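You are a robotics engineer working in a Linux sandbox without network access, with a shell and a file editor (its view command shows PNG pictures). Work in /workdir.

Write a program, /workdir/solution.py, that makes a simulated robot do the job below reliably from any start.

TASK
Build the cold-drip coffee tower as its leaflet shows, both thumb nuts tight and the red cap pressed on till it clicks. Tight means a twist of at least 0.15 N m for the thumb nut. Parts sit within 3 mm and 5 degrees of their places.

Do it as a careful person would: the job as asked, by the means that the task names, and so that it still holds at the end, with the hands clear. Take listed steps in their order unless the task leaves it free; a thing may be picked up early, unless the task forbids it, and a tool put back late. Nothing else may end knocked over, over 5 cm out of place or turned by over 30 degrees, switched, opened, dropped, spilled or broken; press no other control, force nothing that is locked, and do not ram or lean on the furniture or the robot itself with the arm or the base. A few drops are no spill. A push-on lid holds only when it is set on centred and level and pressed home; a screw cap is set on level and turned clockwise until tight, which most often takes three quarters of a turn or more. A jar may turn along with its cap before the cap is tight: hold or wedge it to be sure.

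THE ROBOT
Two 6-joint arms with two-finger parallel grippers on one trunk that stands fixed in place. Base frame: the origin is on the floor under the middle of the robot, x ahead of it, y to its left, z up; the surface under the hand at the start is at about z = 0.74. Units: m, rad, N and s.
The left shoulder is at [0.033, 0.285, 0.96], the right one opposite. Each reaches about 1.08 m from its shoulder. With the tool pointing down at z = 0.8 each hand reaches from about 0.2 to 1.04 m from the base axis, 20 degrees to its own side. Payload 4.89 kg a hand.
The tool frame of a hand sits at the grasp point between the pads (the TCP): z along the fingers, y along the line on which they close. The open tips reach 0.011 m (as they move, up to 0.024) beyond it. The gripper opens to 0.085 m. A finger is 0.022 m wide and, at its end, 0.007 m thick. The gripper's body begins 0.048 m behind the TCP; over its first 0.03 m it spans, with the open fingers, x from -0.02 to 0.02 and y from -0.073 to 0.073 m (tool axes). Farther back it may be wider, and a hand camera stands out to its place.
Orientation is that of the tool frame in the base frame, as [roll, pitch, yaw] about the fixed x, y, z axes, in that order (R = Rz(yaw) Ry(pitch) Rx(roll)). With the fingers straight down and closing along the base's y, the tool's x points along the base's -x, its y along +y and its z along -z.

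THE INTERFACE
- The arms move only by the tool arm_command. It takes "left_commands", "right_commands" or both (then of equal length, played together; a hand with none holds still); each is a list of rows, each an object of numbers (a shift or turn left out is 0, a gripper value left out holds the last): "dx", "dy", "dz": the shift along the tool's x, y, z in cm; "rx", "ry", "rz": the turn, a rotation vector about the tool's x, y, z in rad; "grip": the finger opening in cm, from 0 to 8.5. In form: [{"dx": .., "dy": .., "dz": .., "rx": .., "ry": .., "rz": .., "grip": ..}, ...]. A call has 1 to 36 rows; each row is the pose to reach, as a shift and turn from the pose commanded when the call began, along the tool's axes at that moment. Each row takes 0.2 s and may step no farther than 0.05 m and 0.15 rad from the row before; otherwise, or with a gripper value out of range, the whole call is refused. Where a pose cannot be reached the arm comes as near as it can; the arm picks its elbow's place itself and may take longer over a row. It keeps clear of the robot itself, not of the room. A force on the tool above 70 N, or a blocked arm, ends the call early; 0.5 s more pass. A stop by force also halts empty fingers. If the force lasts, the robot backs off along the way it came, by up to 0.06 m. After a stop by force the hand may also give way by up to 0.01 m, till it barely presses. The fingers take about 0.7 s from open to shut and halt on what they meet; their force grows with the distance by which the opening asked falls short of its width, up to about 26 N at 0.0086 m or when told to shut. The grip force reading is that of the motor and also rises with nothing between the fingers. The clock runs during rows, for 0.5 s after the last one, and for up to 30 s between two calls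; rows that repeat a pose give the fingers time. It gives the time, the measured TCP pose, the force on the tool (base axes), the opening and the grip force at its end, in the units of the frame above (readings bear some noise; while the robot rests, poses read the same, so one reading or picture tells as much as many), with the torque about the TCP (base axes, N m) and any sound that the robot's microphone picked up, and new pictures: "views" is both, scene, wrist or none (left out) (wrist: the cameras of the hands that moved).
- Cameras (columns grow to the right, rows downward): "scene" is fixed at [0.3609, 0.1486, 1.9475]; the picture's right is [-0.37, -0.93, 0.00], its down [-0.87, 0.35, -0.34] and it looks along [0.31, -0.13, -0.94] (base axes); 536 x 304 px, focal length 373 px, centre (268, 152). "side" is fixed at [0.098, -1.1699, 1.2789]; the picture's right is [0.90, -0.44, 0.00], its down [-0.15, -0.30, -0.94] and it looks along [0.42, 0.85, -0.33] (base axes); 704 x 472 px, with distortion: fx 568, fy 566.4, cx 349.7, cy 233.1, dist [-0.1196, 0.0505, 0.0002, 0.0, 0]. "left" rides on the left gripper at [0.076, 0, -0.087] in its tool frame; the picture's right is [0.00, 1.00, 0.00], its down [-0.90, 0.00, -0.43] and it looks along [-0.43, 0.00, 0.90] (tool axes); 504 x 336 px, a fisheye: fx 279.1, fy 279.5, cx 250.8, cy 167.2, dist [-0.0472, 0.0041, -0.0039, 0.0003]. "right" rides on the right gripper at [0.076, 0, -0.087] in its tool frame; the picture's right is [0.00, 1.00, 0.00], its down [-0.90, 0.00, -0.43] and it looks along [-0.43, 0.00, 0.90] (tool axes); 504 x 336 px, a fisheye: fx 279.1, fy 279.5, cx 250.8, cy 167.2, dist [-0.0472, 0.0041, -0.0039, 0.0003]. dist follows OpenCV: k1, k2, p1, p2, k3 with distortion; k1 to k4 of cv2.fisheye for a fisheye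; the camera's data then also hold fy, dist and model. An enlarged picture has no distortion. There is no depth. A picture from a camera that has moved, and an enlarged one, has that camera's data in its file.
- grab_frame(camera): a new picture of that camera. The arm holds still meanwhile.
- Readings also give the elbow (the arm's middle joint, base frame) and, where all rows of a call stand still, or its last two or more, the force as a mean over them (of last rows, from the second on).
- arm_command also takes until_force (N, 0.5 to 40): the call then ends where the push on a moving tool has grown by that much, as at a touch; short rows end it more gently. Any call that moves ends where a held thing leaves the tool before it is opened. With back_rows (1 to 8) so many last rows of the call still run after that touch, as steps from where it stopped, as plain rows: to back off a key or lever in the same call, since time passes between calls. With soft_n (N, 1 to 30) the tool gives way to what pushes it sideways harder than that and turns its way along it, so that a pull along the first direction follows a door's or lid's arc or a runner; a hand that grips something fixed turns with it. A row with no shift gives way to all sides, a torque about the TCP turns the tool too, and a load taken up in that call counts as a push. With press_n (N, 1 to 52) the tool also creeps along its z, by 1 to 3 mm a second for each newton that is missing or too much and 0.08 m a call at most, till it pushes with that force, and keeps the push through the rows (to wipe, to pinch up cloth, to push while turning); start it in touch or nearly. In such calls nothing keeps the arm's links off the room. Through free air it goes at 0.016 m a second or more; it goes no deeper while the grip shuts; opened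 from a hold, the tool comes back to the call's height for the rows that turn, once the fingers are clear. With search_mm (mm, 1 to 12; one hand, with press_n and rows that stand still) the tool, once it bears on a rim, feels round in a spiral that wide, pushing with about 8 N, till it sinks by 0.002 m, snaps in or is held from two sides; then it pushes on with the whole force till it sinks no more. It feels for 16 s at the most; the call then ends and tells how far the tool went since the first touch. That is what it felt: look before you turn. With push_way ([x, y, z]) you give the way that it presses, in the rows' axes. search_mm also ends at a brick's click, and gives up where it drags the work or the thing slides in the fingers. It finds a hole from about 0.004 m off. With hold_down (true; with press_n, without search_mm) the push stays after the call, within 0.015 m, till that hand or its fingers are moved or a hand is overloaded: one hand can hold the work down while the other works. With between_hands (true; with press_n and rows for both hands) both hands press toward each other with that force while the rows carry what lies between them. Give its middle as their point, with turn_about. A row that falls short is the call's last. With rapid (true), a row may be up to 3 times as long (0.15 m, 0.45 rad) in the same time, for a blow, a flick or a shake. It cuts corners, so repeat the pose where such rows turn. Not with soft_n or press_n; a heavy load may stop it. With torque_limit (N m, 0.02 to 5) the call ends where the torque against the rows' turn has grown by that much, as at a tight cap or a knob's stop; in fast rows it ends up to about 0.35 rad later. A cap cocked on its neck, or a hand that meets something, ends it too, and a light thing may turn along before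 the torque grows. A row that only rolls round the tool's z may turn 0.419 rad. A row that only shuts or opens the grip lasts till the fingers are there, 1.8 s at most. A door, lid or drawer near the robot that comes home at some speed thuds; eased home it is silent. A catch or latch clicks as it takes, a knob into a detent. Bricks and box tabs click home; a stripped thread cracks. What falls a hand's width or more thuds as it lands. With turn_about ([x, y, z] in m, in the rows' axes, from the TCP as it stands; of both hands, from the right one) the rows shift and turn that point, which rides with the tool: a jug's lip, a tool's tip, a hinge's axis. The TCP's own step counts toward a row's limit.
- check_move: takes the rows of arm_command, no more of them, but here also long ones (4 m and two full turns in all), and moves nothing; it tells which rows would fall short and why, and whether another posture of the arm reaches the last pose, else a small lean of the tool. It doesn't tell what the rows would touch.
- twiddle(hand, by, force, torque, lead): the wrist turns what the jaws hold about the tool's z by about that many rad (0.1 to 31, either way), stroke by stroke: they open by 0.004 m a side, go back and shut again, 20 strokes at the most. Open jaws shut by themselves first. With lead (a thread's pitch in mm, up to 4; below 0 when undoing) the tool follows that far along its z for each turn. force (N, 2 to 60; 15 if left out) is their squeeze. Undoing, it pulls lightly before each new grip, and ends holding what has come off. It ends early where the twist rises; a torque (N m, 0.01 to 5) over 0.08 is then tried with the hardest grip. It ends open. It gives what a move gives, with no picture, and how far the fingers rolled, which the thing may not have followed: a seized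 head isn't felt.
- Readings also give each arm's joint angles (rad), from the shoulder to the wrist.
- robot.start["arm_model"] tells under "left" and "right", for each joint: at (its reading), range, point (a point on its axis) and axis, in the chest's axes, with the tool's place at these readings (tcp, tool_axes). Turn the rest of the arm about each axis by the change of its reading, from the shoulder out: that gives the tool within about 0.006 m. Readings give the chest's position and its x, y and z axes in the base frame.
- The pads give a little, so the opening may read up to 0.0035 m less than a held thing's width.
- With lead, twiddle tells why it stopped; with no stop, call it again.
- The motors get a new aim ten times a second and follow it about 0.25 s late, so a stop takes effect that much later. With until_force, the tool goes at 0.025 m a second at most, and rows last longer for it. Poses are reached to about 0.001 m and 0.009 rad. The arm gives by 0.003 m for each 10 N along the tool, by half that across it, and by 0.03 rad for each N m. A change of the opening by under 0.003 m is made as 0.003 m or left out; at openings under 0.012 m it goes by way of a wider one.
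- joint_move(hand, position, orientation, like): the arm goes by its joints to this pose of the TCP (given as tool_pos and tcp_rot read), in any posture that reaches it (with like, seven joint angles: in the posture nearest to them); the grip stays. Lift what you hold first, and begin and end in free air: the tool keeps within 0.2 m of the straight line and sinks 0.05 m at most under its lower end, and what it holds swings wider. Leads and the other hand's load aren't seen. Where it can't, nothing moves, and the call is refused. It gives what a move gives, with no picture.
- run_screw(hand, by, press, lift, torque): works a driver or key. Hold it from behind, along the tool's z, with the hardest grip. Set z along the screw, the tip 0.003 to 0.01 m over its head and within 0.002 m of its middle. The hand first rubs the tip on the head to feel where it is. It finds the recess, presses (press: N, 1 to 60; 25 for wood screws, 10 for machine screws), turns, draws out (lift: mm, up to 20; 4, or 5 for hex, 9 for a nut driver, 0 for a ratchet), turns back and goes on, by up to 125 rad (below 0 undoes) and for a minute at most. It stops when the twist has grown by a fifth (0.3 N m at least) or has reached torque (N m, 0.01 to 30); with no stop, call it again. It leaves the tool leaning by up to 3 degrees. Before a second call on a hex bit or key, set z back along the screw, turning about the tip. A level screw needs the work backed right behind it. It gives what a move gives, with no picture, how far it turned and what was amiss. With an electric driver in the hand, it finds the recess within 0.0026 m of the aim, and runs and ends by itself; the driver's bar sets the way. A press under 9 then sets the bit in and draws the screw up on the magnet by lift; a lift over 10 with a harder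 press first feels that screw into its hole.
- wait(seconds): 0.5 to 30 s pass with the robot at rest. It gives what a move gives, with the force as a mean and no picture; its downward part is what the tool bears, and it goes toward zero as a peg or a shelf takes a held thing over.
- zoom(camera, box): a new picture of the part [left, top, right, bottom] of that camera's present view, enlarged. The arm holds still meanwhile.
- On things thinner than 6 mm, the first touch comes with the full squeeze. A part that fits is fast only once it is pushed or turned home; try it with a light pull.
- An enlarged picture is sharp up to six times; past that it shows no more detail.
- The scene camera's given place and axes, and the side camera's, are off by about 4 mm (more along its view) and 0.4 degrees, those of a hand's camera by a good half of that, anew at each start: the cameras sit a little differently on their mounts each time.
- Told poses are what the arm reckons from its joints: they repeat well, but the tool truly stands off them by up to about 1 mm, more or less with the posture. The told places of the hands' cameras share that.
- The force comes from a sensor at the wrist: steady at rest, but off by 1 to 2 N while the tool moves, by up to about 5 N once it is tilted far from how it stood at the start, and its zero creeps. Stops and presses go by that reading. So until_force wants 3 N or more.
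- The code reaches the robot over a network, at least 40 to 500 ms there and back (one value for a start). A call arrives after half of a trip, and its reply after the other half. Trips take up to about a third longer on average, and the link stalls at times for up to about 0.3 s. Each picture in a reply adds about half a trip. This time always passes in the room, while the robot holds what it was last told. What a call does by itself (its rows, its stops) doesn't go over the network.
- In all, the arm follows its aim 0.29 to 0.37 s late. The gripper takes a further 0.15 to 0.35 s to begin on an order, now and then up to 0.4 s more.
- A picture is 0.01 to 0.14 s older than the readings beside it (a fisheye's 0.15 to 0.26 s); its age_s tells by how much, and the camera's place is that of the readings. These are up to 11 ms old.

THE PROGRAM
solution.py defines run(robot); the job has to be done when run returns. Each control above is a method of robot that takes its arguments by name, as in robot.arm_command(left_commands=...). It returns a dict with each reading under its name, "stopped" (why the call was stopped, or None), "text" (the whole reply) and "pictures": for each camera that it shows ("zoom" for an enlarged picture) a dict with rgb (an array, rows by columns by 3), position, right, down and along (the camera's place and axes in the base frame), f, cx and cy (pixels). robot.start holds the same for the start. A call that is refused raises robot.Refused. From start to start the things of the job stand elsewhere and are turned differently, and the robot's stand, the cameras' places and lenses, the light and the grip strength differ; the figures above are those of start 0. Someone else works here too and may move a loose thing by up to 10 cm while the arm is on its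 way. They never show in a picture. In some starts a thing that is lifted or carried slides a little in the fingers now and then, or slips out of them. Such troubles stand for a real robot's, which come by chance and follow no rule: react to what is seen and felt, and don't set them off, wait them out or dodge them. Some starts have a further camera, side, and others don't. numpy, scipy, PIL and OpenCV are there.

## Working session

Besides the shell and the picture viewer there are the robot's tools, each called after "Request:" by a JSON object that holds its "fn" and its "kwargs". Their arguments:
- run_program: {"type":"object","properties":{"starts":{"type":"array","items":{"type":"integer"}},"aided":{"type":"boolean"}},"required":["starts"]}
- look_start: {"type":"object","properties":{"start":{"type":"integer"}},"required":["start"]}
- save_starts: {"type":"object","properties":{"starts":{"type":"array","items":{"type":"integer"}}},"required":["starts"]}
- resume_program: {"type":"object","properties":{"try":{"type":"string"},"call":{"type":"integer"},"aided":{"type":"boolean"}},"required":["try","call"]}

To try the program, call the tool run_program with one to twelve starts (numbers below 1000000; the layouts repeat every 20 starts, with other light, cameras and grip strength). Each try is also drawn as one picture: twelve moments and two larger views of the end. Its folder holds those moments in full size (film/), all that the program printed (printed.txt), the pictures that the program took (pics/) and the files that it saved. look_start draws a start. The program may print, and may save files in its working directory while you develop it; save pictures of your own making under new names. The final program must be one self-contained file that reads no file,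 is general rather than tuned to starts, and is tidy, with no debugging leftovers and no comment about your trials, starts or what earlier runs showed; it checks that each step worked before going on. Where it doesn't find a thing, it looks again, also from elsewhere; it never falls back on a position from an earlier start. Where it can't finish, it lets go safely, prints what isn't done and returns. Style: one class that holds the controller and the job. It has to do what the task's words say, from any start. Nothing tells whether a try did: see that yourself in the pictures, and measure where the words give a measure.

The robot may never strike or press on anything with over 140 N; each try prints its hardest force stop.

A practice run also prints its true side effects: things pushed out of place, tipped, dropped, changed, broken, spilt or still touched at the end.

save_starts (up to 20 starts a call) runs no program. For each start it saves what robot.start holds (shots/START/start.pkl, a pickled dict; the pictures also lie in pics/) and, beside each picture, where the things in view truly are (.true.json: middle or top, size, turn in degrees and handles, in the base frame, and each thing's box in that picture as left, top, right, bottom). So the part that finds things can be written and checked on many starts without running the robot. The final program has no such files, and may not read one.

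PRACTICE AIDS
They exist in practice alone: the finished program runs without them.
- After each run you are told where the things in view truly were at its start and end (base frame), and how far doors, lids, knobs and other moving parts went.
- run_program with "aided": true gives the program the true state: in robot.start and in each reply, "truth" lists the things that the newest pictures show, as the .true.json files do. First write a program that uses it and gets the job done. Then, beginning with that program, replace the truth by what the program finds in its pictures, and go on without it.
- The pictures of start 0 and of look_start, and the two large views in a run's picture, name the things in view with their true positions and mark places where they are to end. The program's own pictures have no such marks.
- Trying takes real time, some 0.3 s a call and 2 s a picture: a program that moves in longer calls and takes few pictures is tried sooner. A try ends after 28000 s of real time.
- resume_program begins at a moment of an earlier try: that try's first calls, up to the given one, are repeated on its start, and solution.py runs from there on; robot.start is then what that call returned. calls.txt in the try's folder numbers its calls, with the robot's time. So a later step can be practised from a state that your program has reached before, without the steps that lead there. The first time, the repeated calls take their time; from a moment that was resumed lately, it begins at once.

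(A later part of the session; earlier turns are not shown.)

```bash
cd /workdir && cat dev_tail.py mk.py
```

```text
# ---------------- development hooks ----------------
import time as _time, pickle as _pickle, base64 as _b64, zlib as _zlib, traceback as _tb
np.set_printoptions(precision=1, suppress=True, linewidth=220)
_RESUME = None
_STOP = 99
_SLIPSTOP = True
_NAMES = {'drip tower base': 'base', 'small carafe': 'carafe', 'drip collar': 'collar', 'amber grounds glass': 'amber glass', 'stone filter': 'filter', 'drip spreader': 'spreader', 'blue water glass': 'blue glass', 'drip valve': 'valve', 'tank lid': 'lid', 'thumb nut': 'nut'}
def _d(a, b):
    d = difference(a, b); return '[%.1f %.1f %.1f|%.1f %.1f %.1f]' % (*(d[:3] * 1e3), *np.degrees(d[3:]))
def _p(a): return '(%.1f %.1f %.1f t%.1f)' % (*(a[:3, 3] * 1e3), np.degrees(np.arccos(min(1, abs(a[2, 2])))))
class _Stop(Exception): pass
class Dev(TowerBuilder):
    n = 0; depth = 0; quiet = 0; nov = 0; truth = {}; events = []
    def log(self, *a):
        print('%4d %5.0f ' % (self.n, self.readings.get('time', 0)) + ' ' * self.depth + ' '.join(str(x) for x in a), file=self.f, flush=True)
    def call(self, control, **k):
        self.n += 1
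        r = super().call(control, **k)
        if r.get('truth'): self.truth = r['truth']
        if 'left the tool' in str(r['stopped']): self.events.append('SLIP@%d/%d' % (len(self.tower), self.n)); self.log('SLIP', r['stopped'], self.load and _p(self.load.part.pose))
        if 'left the tool' in str(r['stopped']) and _SLIPSTOP:
            self.load = None; h = 'left' if 'left' in r['stopped'].split('hand')[0] else 'right'
            self.call('wait', seconds=2); self.rise(h, 0.05); self.survey(h); self.log('TRUTH', [t for t in self.truth if _NAMES.get(t['name'], t['name']) == STEPS[len(self.tower)].kind]); raise _Stop
        hand = k.get('hand') or ('left' if 'left_commands' in k else 'right')
        if control not in ('zoom', 'grab_frame'):
            t = r['text']; snd = [l for l in t.split('\n') if l.lower().startswith(('sound', 'heard', 'microphone'))]
            if r['stopped'] or control != 'arm_command' or len(k) > 1 or snd:
                self.log('CALL', control, {a: b for a, b in k.items() if 'commands' not in a}, 'stopped=', str(r['stopped']).replace('the force on the tool changed by as much as was asked', 'TOUCH').split(';')[0], _p(self.tool(hand)), 'F', np.array(r[hand + '_wrist_force']), 'T', r[hand + '_torque'], 'w %.1f' % (self.opening(hand) * 1e3), snd or '')
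            if control != 'arm_command' or 'search_mm' in k or 'press_n' in k: self.log('TEXT', ' / '.join(l for l in t.split('\n') if not l.startswith(('left_', 'right_', 'chest', 'time'))))
        return r
    def view(self, hand, picture):
        v = super().view(hand, picture); v.rgb = picture['rgb']; v.n = self.n; return v
    def best_fit(self, thing, views, reach, spread, starts):
        self.quiet += 1; q = super().best_fit(thing, views, reach, spread, starts); self.quiet -= 1
        return self.report(thing, views, q, starts[0])
    def fit(self, thing, views, reach, spread):
        before = thing.pose
        return self.report(thing, views, super().fit(thing, views, reach, spread), before)
    def report(self, thing, views, q, before):
        if not self.quiet:
            tr = ''
            c = carried(thing.pose, np.array([[0, 0, surface(thing.kind, 5)[:, 2].max() / 2]]))[0]
            ds = [c - t['centre'] for t in self.truth if _NAMES.get(t['name'], t['name']) == thing.kind and 'centre' in t]
            if ds: tr = 'err %s' % (min(ds, key=np.linalg.norm) * 1e3)
            self.log('fit', thing.kind, [v.n for v in views], 'q%.2f' % q, _d(thing.pose, before), _p(thing.pose), tr)
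            if len(views) > 1: pass
            else:
                v = views[0]; im = np.ascontiguousarray(v.rgb).copy(); eye = self.camera(v)[:3, 3]
                P, _ = self.visible(thing, eye, v.tool, v.opening, max(.8, 9 * np.linalg.norm(thing.pose[:3, 3] - eye) / v.lens[0, 0] / MM))
                if len(P):
                    for u in np.clip(self.project(v, P), -50, 2000): cv2.circle(im, tuple(int(x) for x in u * 16), 12, (0, 255, 0), -1, cv2.LINE_AA, 4)
                cv2.imwrite('ov_%04d_%s.jpg' % (v.n, thing.kind.replace(' ', '')), im[..., ::-1], [cv2.IMWRITE_JPEG_QUALITY, 88])
                self.fits.append(dict(n=v.n, kind=thing.kind, pose=thing.pose, q=q, hand=v.hand, told=v.told, tool=v.tool, opening=v.opening, mount=self.mounts[v.hand], held=bool(self.load and self.load.part is thing), placed=self.is_placed(thing), truth=[t for t in self.truth if _NAMES.get(t['name'], t['name']) == thing.kind], file=getattr(v, 'file', None), rgb=cv2.imencode('.png', v.rgb)[1], lens=v.lens, others=[(t.kind, t.pose) for t in self.things if t is not thing]))
        return q
    def mount(self, step):
        i = len(self.tower)
        _pickle.dump((self.n, {k: getattr(self, k) for k in ('mounts', 'tints', 'things', 'tower', 'load')}), open('state_%02d.pkl' % i, 'wb'))
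        if i >= _STOP: raise _Stop
        self.log('=== STEP', i, step.kind)
        return super().mount(step)
def _wrap(name, quiet=False, show=None):
    inner = getattr(Dev, name, None)
    if inner is None: return
    def f(self, *a, **k):
        self.depth += 1; self.quiet += quiet
        try: r = inner(self, *a, **k)
        finally: self.depth -= 1; self.quiet -= quiet
        s = show(self, r, *a) if show else r
        if s is not None: self.log(name, '->', s)
        if name != 'travel' and (r is False or r is np.False_): self.events.append('%s@%d/%d' % (name, len(self.tower), self.n))
        return r
    setattr(Dev, name, f)
_wrap('find', True, lambda s, r, c, k: (k, r and ('%.2f/%.2f' % (r.score, r.quality), _p(r.pose))))
_wrap('find_trays', True, lambda s, r, c: [_p(t.pose) for t in s.things])
_wrap('solve_mount', True, lambda s, r, h, v, b: (h, round(r * 1e3, 2), _d(s.mounts[h], np.eye(4)), _p(b.pose)))
_wrap('plan', False, lambda s, r, st, p: 'total %.1f cost %.1f grip %s open %.0f heading %.0f' % (r.total, r.cost, _p(r.pose), r.opening * 1e3, np.degrees(np.arctan2(p.pose[1, 0], p.pose[0, 0]))))
_wrap('base_shift', False, lambda s, r: r * 1e3)
_wrap('outlook', False, lambda s, r, h, g, t: _d(r, g))
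_wrap('travel', False, lambda s, r, h, g, *a: (r, _d(s.tool(h), g)) if r or np.hypot(*difference(s.tool(h), g)[:2]) > .004 else None)
_wrap('grip', False, lambda s, r, h, o: '%.1f asked %.1f force %s' % (s.opening(h) * 1e3, o * 1e3, s.readings[h + '_grasp_force']))
_wrap('inspect', False, lambda s, r: (r, s.load and _p(s.load.offset), s.load and np.degrees(s.load.offset[:2, 2])))
_wrap('place', False, lambda s, r, st: (r, s.load and _d(s.load.part.pose, s.seat(st))))
_wrap('is_seated', False, lambda s, r, st, p: (r, _d(p.pose, s.seat(st))))
for _n in ('pick', 'follow_tower', 'calibrate', 'take_stock', 'tighten', 'press_cap', 'fetch_base', 'insert'): _wrap(_n)
def run(robot):
    t0 = _time.time(); b = Dev(robot); b.f = open('log.txt', 'w'); b.fits = []; b.events = []
    if _RESUME:
        b.n, state = _pickle.loads(_zlib.decompress(_b64.b64decode(_RESUME))); b.__dict__.update(state)
    try: b.build()
    except _Stop: pass
    except Exception: print(_tb.format_exc()[-600:]); b.log(_tb.format_exc())
    _pickle.dump(b.fits, open('fits.pkl', 'wb'))
    _pickle.dump((b.n, {k: getattr(b, k) for k in ('mounts', 'tints', 'things', 'tower', 'load')}), open('state_end.pkl', 'wb'))
    print('steps', len(b.tower), 'real', round(_time.time() - t0), ' '.join(b.events))
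"""mk.py [stop=N] [resume=runs/X/state_NN.pkl] [tail=file]"""
import sys,pickle,base64,zlib
a=dict(x.split('=') for x in sys.argv[1:])
t=open('dev_tail.py').read()
if 'stop' in a: t=t.replace('_STOP = 99','_STOP = '+a['stop'])
if 'resume' in a:
    raw=open(a['resume'],'rb').read(); print('resume at call',pickle.loads(raw)[0])
    t=t.replace('_RESUME = None','_RESUME = '+repr(base64.b64encode(zlib.compress(raw))))
if 'tail' in a: t+=open(a['tail']).read()
src=open('core.py').read()+t; compile(src,'solution.py','exec'); open('solution.py','w').write(src)
```

```bash
cd /workdir && sed -n 420,860p core.py
```

```text
        return pose

    def opening(self, hand):
        return float(np.clip(self.readings[hand + '_grip_width'], 0, 0.085))

    def follow(self, hand, poses, opening=None, **options):
        """Moves the tool through the poses, a row each; gives the reason if it was stopped."""
        start = self.tool(hand)
        for first in range(0, len(poses), 22):
            back, rows = np.linalg.inv(start), []
            for start in poses[first:first + 22]:
                step = difference(back @ start, np.eye(4)) * [100, 100, 100, 1, 1, 1]
                rows.append(dict(zip(('dx', 'dy', 'dz', 'rx', 'ry', 'rz'), map(float, step))))
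                if opening is not None:
                    rows[-1]['grip'] = float(opening * 100)
            stopped = self.call('arm_command', **{hand + '_commands': rows}, **options)['stopped']
            if stopped:
                return stopped
        return None

    def line(self, hand, goal):
        """Poses straight from the tool to goal, rolling the way round that the wrist allows."""
        start = self.tool(hand)
        change = start[:3, :3].T @ goal[:3, :3]
        roll = np.arctan2(change[1, 0] - change[0, 1], change[0, 0] + change[1, 1])
        way = difference(goal @ turn(z=-roll), start)
        for roll in (roll, roll - np.copysign(2 * np.pi, roll)):
            count = int(max(np.linalg.norm(way[:3]) * 100, np.linalg.norm(way[3:]) * 20, abs(roll) * 20))
            poses = np.array([nudged(start, way * t) @ turn(z=roll * t)
                              for t in np.linspace(0, 1, count + 2)])
            if abs(np.diff(arm_state(hand, poses).roll)).max() < np.pi:
                break
        return poses

    def glide(self, hand, poses, opening=None):
        """Runs along densely set poses, easing in and out."""
        poses = [self.tool(hand), *poses[1:]]
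        steps = np.array([difference(b, a) for a, b in zip(poses, poses[1:])])
        rows = np.maximum(np.linalg.norm(steps[:, :3], axis=1) / 0.04,
                          np.linalg.norm(steps[:, 3:], axis=1) / 0.125)
        passed = np.r_[0, np.cumsum(rows + 1e-9)]
        count = int(np.ceil(passed[-1])) + 2
        pace = np.minimum(np.minimum(np.arange(count) + 1, np.arange(count, 0, -1)), 2.5)
        marks = np.interp(np.cumsum(pace) / pace.sum() * passed[-1], passed, np.arange(len(poses)))
        marks = np.minimum(marks, len(steps) - 1e-9)
        stopped = self.follow(hand, [nudged(poses[int(m)], steps[int(m)] * (m % 1)) for m in marks], opening)
        if stopped:
            raise RuntimeError(stopped)

    def move(self, hand, goal, opening=None):
        self.glide(hand, self.line(hand, goal), opening)

    def rise(self, hand, height):
        self.move(hand, shift(z=height) @ self.tool(hand))

    def feel(self, hand, goal, step=0.004, force=4.5):
        """Goes straight to goal in short steps, but no farther than the first touch, which it tells."""
        start = self.tool(hand)
        way = difference(goal, start)
        count = int(max(np.linalg.norm(way[:3]) / step, np.linalg.norm(way[3:]) / 0.04)) + 1
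        return self.follow(hand, [nudged(start, way * (i + 1) / count) for i in range(count)], until_force=force)

    def grip(self, hand, opening):
        self.follow(hand, [self.tool(hand)], opening)

    def bulk(self, hand, opening):
        """Points all over the hand and what it holds, in the tool frame."""
        points = hand_points(round(opening, 3))
        if self.load and self.load.hand == hand:
            return np.vstack([points, carried(self.load.offset, surface(self.load.part.kind, 4))])
        return points

    def obstacles(self, spared=None):
        """A map of the heights of all that stands on the table, with the leaflet behind the trays."""
        held = self.load and self.load.part
        trays = self.heights(self.trays)
        trays[cv2.erode(trays, np.ones((5, 5))) > TABLE + 0.005] = TABLE + 0.004
        heights = np.maximum(trays, self.heights([thing for thing in self.things
                                                  if thing is not spared and thing is not held]))
        np.maximum.at(heights, cells_of(self.bumps), self.bumps[:, 2].astype(np.float32))
        behind = CORNER[0] + np.arange(CELLS[0]) * CELL - max((tray.pose[0, 3] for tray in self.trays), default=1)
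        return np.maximum(heights, TABLE + np.minimum(1.5 * (behind - 0.21), 0.26)[:, None]).astype(np.float32)

    def travel(self, hand, goal, opening=None):
        """Takes the hand over everything to goal, or to a safe height above it."""
        heights = np.maximum(widened(self.obstacles(), 7), TABLE + 0.11) + 0.015
        points = self.bulk(hand, max(opening or 0, self.opening(hand)))
        straight = self.line(hand, goal)
        count = np.arange(len(straight))
        inward = np.array([0.06, 0.42 * SIDES[hand]]) - straight[:, :2, 3]
        for bow in (0, 0.06, 0.12, 0.2):
            poses = straight.copy()
            poses[:, :2, 3] += inward * bow * np.sin(np.pi * count / count[-1])[:, None]
            room = np.minimum(headroom(heights, poses, points), wrist_room(heights, hand, poses))
            safe = poses[:, 2, 3] - np.minimum(room, 0)
            crest = np.minimum(np.maximum.accumulate(safe), np.maximum.accumulate(safe[::-1])[::-1])
            poses[:, 2, 3] = (crest - 0.015 * np.maximum(abs(count - count[:, None]) - 2, 0)).max(1)
            if reachable(hand, poses[1:-1], 0.003).all():
                break
        climb, drop = poses[0, 2, 3] - straight[0, 2, 3], poses[-1, 2, 3] - safe[-1]
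        if climb > 0.002:
            self.rise(hand, climb)
        self.glide(hand, poses, opening)
        if drop > 0.002:
            self.rise(hand, -drop)

    def park(self, hand):
        goal = hand_pose([0.45, 0.45 * SIDES[hand], 1.1], 0)
        if np.linalg.norm(difference(self.tool(hand), goal)) > 0.03:
            self.travel(hand, goal, 0.085)

    def make_way(self, hand):
        """Parks the other hand."""
        self.park(next(other for other in SIDES if other != hand))

    # ---- Pictures ----

    def enlarge(self, hand, box):
        picture = self.call('zoom', camera=hand, box=[float(edge) for edge in box])['pictures']['zoom']
        return self.view(hand, picture)

    def view(self, hand, picture):
        told = shift(*picture['position'])
        axes = np.array([picture['right'], picture['down'], picture['along']]).T
        told[:3, :3] = Rotation.from_matrix(axes).as_matrix()
        lens = np.array([[picture['f'], 0, picture['cx'] - 0.5],
                         [0, picture.get('fy', picture['f']), picture['cy'] - 0.5], [0, 0, 1]])
        image = cv2.GaussianBlur(np.log(np.asarray(picture['rgb'], np.float32) + 25), (0, 0), 0.9)
        grain = 2.2 * np.percentile(np.linalg.norm(np.diff(cv2.blur(image, (1, 7)), axis=1), axis=2), 40) + 0.001
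        return Record(hand=hand, told=told, lens=lens, image=image, grain=grain,
                      white=np.percentile(image[::4, ::4].mean(2), 80),
                      tool=self.tool(hand), opening=self.opening(hand))

    def look(self, hand, *things):
        """An enlarged picture that takes in these things."""
        pixels = fisheye(self.tool(hand), np.vstack([carried(thing.pose, surface(thing.kind, 10)) for thing in things]))
        low, high = np.clip([pixels.min(0), pixels.max(0)], 0, [504, 336])
        half = np.minimum(max(np.max(high - low) / 2 + 12, 42), [252, 168])
        middle = np.clip((low + high) / 2, half, [504, 336] - half)
        return self.enlarge(hand, np.r_[middle - half, middle + half])

    def camera(self, view):
        return view.told @ self.mounts[view.hand]

    def project(self, view, points):
        rays = carried(np.linalg.inv(self.camera(view)), points) @ view.lens.T
        return rays[:, :2] / np.maximum(rays[:, 2:], 1e-6)

    def visible(self, thing, eye, tool, opening, step):
        """The edges of a thing that neither the fingers nor other things hide from the eye."""
        own_eye = carried(np.linalg.inv(thing.pose), eye[None])[0]
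        points, ways = outline(SHAPES[thing.kind], own_eye / MM, step)
        points, ways = carried(thing.pose, points), ways @ thing.pose[:3, :3].T
        local = carried(np.linalg.inv(tool), np.vstack([points, eye]))
        entry, leave = spans(hand_boxes(opening)[:7], local[-1], local[:-1])
        hidden = ((entry < leave) & (entry < 0.995) & (leave > 0)).any(1)
        for other in self.things:
            near = np.linalg.norm(other.pose[:2, 3] - thing.pose[:2, 3]) < 0.25
            if near and other is not thing:
                local = carried(np.linalg.inv(other.pose), np.vstack([points, eye])) / MM
                hidden |= hides(SHAPES[other.kind], local[:-1], local[-1])
        return points[~hidden], ways[~hidden]

    def edges(self, view, thing, width):
        """Looks across each edge of the thing in a picture, width pixels to either side.

        Gives how far each edge point moves as the thing is nudged, in pixels, and the offsets
        and strengths of the picture's own edges there.
        """
        eye = self.camera(view)[:3, 3]
        step = max(0.8, 7 * np.linalg.norm(thing.pose[:3, 3] - eye) / view.lens[0, 0] / MM)
        points, ways = self.visible(thing, eye, view.tool, view.opening, step)
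        pixels = self.project(view, points)
        inside = ((pixels > 3) & (pixels < np.array(view.image.shape[1::-1]) - 4)).all(1)
        if inside.sum() < 12:
            return None
        points, ways, pixels = points[inside], ways[inside], pixels[inside]
        slopes = np.stack([self.project(view, points + axis * 1e-4) - pixels for axis in np.eye(3)], 2) / 1e-4
        along = np.einsum('nij,nj->ni', slopes, ways)
        along /= np.linalg.norm(along, axis=1)[:, None] + 1e-9
        across = along[:, ::-1] * [-1, 1]
        motion = np.einsum('ni,nij->nj', across, slopes)
        probes = pixels[:, None] + across[:, None] * np.arange(-width - 1.5, width + 2)[:, None]
        colours = sum(cv2.remap(view.image, (probes + along[:, None] * k).astype(np.float32), None,
                                cv2.INTER_LINEAR, borderMode=cv2.BORDER_REPLICATE) for k in (-3, -1, 1, 3))
        contrast = np.linalg.norm(np.diff(colours / 4, axis=1), axis=2)
        before, at, after = contrast[:, :-2], contrast[:, 1:-1], contrast[:, 2:]
        strengths = np.clip(1 - view.grain / (at + 1e-9), 0, 1) * (at >= before) * (at > after)
        fraction = 0.5 * (before - after) / np.minimum(before - 2 * at + after, -1e-9)
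        offsets = np.arange(-width, width + 1) + np.clip(fraction, -0.5, 0.5)
        return np.c_[motion, np.cross(points - thing.pose[:3, 3], motion)], offsets, strengths

    def fit(self, thing, views, reach, spread):
        """Lays the thing's edges on the pictures, looking up to reach aside of its pose.

        spread tells how far its height and its tilt may be off. Updates the pose and gives the
        share of the edges that the pictures confirm.
        """
        expected = thing.pose
        stiffness = np.array([0.02, 0.02, spread[0], spread[1], spread[1], 0.1]) ** -2.0
        for stage in range(3):
            scale = max(view.lens[0, 0] / np.linalg.norm(view.told[:3, 3] - expected[:3, 3]) for view in views)
            width = int(reach * scale * 1.3) + 4
            found = [edges for edges in (self.edges(view, thing, width) for view in views) if edges]
            if not found:
                thing.pose = expected
                return 0.0
            motion, offsets, strengths = map(np.vstack, zip(*found))
            change = best_slide(motion, strengths, reach) if stage < 2 else np.zeros(6)
            drift = difference(thing.pose, expected)
            for blur in np.geomspace(max(width / 8, 2), 0.8, 10):
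                weights = strengths * np.exp(-0.5 * ((offsets - (motion @ change)[:, None]) / blur) ** 2)
                total = weights.sum(1)
                trust = motion.T * (total / (total + 0.25) * 30 / len(total))
                targets = (weights * offsets).sum(1) / (total + 1e-9)
                change = np.linalg.solve(trust @ motion + np.diag(stiffness), trust @ targets - stiffness * drift)
            thing.pose = nudged(thing.pose, change)
            reach /= 3
        near = abs(offsets - (motion @ change)[:, None]) < 1.3
        return float(np.minimum((strengths * near).max(1) / 0.4, 1).mean())

    def best_fit(self, thing, views, reach, spread, starts):
        """Like fit, for the best of several poses to start from; the first keeps its tilt if it can."""
        results = []
        for thing.pose in (starts[0], *starts):
            quality = self.fit(thing, views, reach, (spread[0], spread[1] if results else spread[1] / 8))
            results.append((quality - 0.015 * min(len(results), 2), quality, thing.pose))
        _, quality, thing.pose = max(results, key=lambda result: result[0])
        return quality

    def confirm(self, thing, views, reach, spread, starts=()):
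        """Tells whether the pictures show the thing near its pose, and refines the pose if so."""
        before = thing.pose
        shown = self.best_fit(thing, views, reach, spread, [before, *starts]) > 0.48
        if not shown:
            thing.pose = before
        return shown

    # ---- Finding things ----

    def chart(self, views):
        """The edges of the pictures as they would lie on the table, seen from above."""
        layers = []
        for view in views:
            camera = self.camera(view)
            corner = camera[:2, 3] - 0.42
            plane = np.array([[0, MM, corner[0]], [MM, 0, corner[1]], [0, 0, TABLE], [0, 0, 1]])
            mapping = view.lens @ np.linalg.inv(camera)[:3] @ plane
            flat, seen = (cv2.warpPerspective(image, mapping, (840, 840), flags=cv2.WARP_INVERSE_MAP | cv2.INTER_LINEAR)
                          for image in (view.image, np.ones(view.image.shape[:2], np.float32)))
            seen = cv2.erode(seen, np.ones((7, 7))) > 0.99
            dx, dy = cv2.Sobel(flat, -1, 0, 1), cv2.Sobel(flat, -1, 1, 0)
            power = (dx * dx + dy * dy).sum(2)
            weight = seen / (power + 12 * np.median(power[seen]) + 1e-4)
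            layer = np.dstack([(dx * dx - dy * dy).sum(2) * weight, 2 * (dx * dy).sum(2) * weight, seen])
            layers.append((camera[:3, 3], cv2.GaussianBlur(layer.astype(np.float32), (0, 0), 1.0)))
        return Record(views=views, layers=layers, spectra={})

    def spectrum(self, chart, level):
        """The spectrum of all the pictures' edges, taken to lie this many cells above the table."""
        if level not in chart.spectra:
            total = 0
            for eye, layer in chart.layers:
                grow = (eye[2] - TABLE) / (eye[2] - TABLE - level * CELL)
                start = ((CORNER - eye[:2]) * grow + 0.42) / MM
                mapping = np.array([[grow * CELL / MM, 0, start[1]], [0, grow * CELL / MM, start[0]]])
                total = total + cv2.warpAffine(layer, mapping, CELLS[::-1], flags=cv2.WARP_INVERSE_MAP | cv2.INTER_LINEAR)
            chart.spectra[level] = fft.fft2((total[..., 0] + 1j * total[..., 1]) / np.maximum(total[..., 2], 1))
        return chart.spectra[level]

    def guesses(self, chart, kind, rests, count):
        """The poses at which a shape's edges best match the chart, from its resting poses."""
        best, choice = np.zeros(CELLS), np.zeros(CELLS, int)
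        for number, rest in enumerate(rests):
            points, ways = outline(SHAPES[kind], np.linalg.inv(rest)[:3, 2] * 2000 + [0.1, 0, 0], 1.0)
            points, ways = carried(rest, points), ways @ rest[:3, :3].T
            cells = np.rint((points - [0, 0, TABLE]) / CELL).astype(int)
            cells[:, 2] = cells[:, 2] // 2 * 2
            normals = (ways[:, 1] - 1j * ways[:, 0]) ** 2
            total = 0
            for level in np.unique(cells[abs(normals) > 0.5, 2]):
                stencil, here = np.zeros(CELLS, np.complex64), cells[:, 2] == level
                np.add.at(stencil, tuple(cells[here, :2].T), normals[here])
                total = total + self.spectrum(chart, level) * fft.fft2(stencil).conj()
            match = fft.ifft2(total).real / abs(normals).sum()
            choice[match > best] = number
            best = np.maximum(best, match)
        peaks = np.argwhere(best == ndimage.maximum_filter(best, 9))
        peaks = peaks[np.argsort(-best[tuple(peaks.T)])[:count]]
        return [(best[tuple(peak)], shift(*(CORNER + peak * CELL)) @ rests[choice[tuple(peak)]]) for peak in peaks]

    def heights(self, things):
        """A map of how high these things stand."""
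        heights = np.full(CELLS, TABLE, np.float32)
        for thing in things:
            points = carried(thing.pose, surface(thing.kind, 1.4))
            np.maximum.at(heights, cells_of(points), points[:, 2].astype(np.float32))
        return heights

    def colour(self, views, thing):
        """The thing's colour as in COLOURS, or None if no picture shows it."""
        points, found = carried(thing.pose, surface(thing.kind, 5)), []
        for view in views:
            pixels = np.rint(self.project(view, points)).astype(int)
            pixels = pixels[((pixels >= 0) & (pixels < view.image.shape[1::-1])).all(1)]
            if len(pixels) > 0.3 * len(points):
                red, green, blue = np.median(view.image[pixels[:, 1], pixels[:, 0]], 0)
                found.append([red - green, blue - green, (red + green + blue) / 3 - view.white]
                             - self.tints[view.hand])
        return np.median(found, 0) if found else None

    def find(self, chart, kind, tilt, level):
        """The best match for a kind of thing that rests at this tilt and level, or None."""
        others, ranked = self.heights(self.things), []
        for match, pose in self.guesses(chart, kind, rests(kind, tilt, level), 30):
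            thing, points = Record(kind=kind, pose=pose), carried(pose, surface(kind, 5))
            low, colour = points[points[:, 2] < level + 0.01], self.colour(chart.views, thing)
            if colour is not None and (others[cells_of(low)] > low[:, 2] + 0.006).mean() < 0.25:
                unlike = np.sum(((colour - COLOURS[kind]) / [0.06, 0.06, 0.2]) ** 2)
                ranked.append((match / (1 + unlike / 8) ** 2, thing))
        ranked.sort(key=lambda entry: -entry[0])
        found = []
        for match, thing in ranked[:4]:
            if match > 0.5 * ranked[0][0]:
                tips = [(0, 0), (0.11, 0), (-0.11, 0), (0, 0.2), (0, -0.2), (0.24, 0), (-0.24, 0)]
                starts = [rocked(kind, thing.pose, *tip) for tip in tips]
                quality = self.best_fit(thing, self.showing(chart.views, thing), 0.007, (0.004, 0.06), starts)
                thing.score = match ** 0.5 * quality ** 2
                if thing.score > 0.1 and not self.is_mistake(thing):
                    found.append(thing)
        return max(found, key=lambda thing: thing.score, default=None)

    def is_mistake(self, thing):
        """Tells whether a close look has already shown that nothing of the kind lies like this."""
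        return any(other.kind == thing.kind and abs(other.pose[:3, 3] - thing.pose[:3, 3]).max() < 0.006
                   and other.pose[:3, 2] @ thing.pose[:3, 2] > 0.98 for other in self.mistakes)

    def showing(self, views, thing, share=0.15):
        """The pictures that take in at least this share of the thing."""
        points = carried(thing.pose, surface(thing.kind, 10))
        return [view for view in views if (abs(self.project(view, points) / view.image.shape[1::-1] - 0.5)
                                           < 0.5).all(1).mean() > share]

    def find_trays(self, chart):
        """Finds the two trays, whose colour also tells each camera's tint."""
        guesses = [pose for _, pose in self.guesses(chart, 'tray', rests('tray', 0, TABLE), 30)]
        other = max(guesses, key=lambda pose: abs(pose[1, 3] - guesses[0][1, 3]) > 0.3)
        for hand, pose in zip(SIDES, sorted((guesses[0], other), key=lambda pose: -pose[1, 3])):
            tray = Record(kind='tray', pose=pose)
            self.fit(tray, self.showing(chart.views, tray), 0.005, (0.0002, 0.001))
            self.trays.append(tray)
            self.tints[hand] += self.colour([view for view in chart.views if view.hand == hand], tray)

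    def solve_mount(self, hand, views, base):
        """Finds how the hand's camera truly sits, from pictures of the base; gives the misfit."""
        marks = np.array([(x, y, 0.022) for x in (-0.08, 0, 0.08) for y in (-0.05, 0.05)])
        seen = []
        for view in views:
            alone = Record(kind='base', pose=base.pose)
            if self.fit(alone, [view], 0.014, (0.005, 0.02)) < 0.5:
                return np.inf
            seen.append(carried(np.linalg.inv(self.camera(view)) @ alone.pose, marks))

        def misfit(values):
            mount, pose = nudged(np.eye(4), values[:6]), nudged(base.pose, values[6:])
            rays = [carried(np.linalg.inv(view.told @ mount) @ pose, marks) for view in views]
            errors = [(a[:, :2] / a[:, 2:] - b[:, :2] / b[:, 2:]) * a[:, 2:] / 0.0004 for a, b in zip(rays, seen)]
            return np.r_[np.ravel(errors), values / np.r_[[0.003] * 3, [0.005] * 3, 1, 1, 1e-5, 1e-4, 1e-4, 1]]

        best = optimize.least_squares(misfit, np.zeros(12), x_scale=0.001)
        self.mounts[hand], base.pose = nudged(np.eye(4), best.x[:6]), nudged(base.pose, best.x[6:])
        return 0.0004 * np.sqrt(np.mean(best.fun[:-12] ** 2))

    def survey(self, hand, wide=False):
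        """Pictures from above of the hand's side of the table and of its middle."""
        self.make_way(hand)
        side, views = SIDES[hand], []
        for number in range(5):
            x = (0.54, 0.83)[number % 2] if wide else (0.66, 0.76)[number % 2]
            self.travel(hand, hand_pose([x, 0.065 + side * 0.14 * (4 - number), 1.08], side * np.pi / 2))
            views += [self.enlarge(hand, [left, 0, left + 196, 196]) for left in (70, 238)]
        return views

    def calibrate(self, hand, base):
        """Looks at the base from four sides to learn how the hand's camera sits."""
        self.make_way(hand)
        views, (x, y) = [], base.pose[:2, 3]
        outward = np.arctan2(y - 0.42 * SIDES[hand], x - 0.06)
        for height, roll in ((0.23, 0), (0.11, 0), (0.11, 2.1), (0.11, -2.1)):
            poses = [hand_pose([x, y, TABLE + 0.03], outward, lean) @ shift(z=-height) @ turn(z=roll)
                     for lean in np.arange(0, 0.8, 0.1)]
            self.travel(hand, poses[np.argmax(reachable(hand, np.array(poses)))])
            views.append(self.look(hand, base))
        self.rise(hand, 0.08)
        if self.solve_mount(hand, views, base) > 0.0006:
            raise RuntimeError('the base was not seen clearly')

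    def base_guesses(self, views):
        return [pose for _, pose in self.guesses(self.chart(views), 'base', rests('base', 0, TABLE + 0.008), 4)]

    def take_stock(self):
        """Finds the base, the trays and the parts, and sets up both cameras on the way."""
        self.trays, self.things = [], []
        self.park('left')
        views = [view for hand in SIDES for view in self.survey(hand)]
        base = Record(kind='base', pose=self.base_guesses(views)[0])
        for hand in reversed(SIDES):
            self.calibrate(hand, base)
        self.things, self.tower = [base], [base]
        chart = self.chart(views)
        self.find_trays(chart)
        for kind in self.missing():
            part = self.find(chart, kind, 0, TABLE + (0.009 if 'shelf' in kind else 0.003))
            self.things += [part] * bool(part)

    def loose(self):
        """The parts that have been found and are not yet built in."""
        return [thing for thing in self.things if not any(thing is other for other in self.tower)]

    def missing(self):
        """The kinds of the parts that are still to be found, the easiest to tell first."""
        kinds = Counter(step.kind for step in STEPS[len(self.tower):]) - Counter(part.kind for part in self.loose())
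        return sorted(kinds.elements(), key=list(COLOURS).index)

    def forget(self, part):
        self.things = [thing for thing in self.things if thing is not part]

    def search(self, step):
        """Looks for the parts whose place is not known, in ever more pictures, however they lie."""
        self.bumps, views = self.bumps[:0], []
        hands = sorted(SIDES, key=lambda hand: hand != step.hand)
        for wide, hand in product((False, True), hands):
            views += self.survey(hand, wide)
            for part in self.loose():
                showing = self.showing(views, part, 0.9)
                if showing and not self.confirm(part, showing, 0.005, (0.001, 0.02)):
                    self.forget(part)
            chart = self.chart(views)
            for kind in self.missing():
                found = [self.find(chart, kind, tilt, TABLE + level)
                         for tilt in tilts(kind) for level in (0.003, 0.018)]
```

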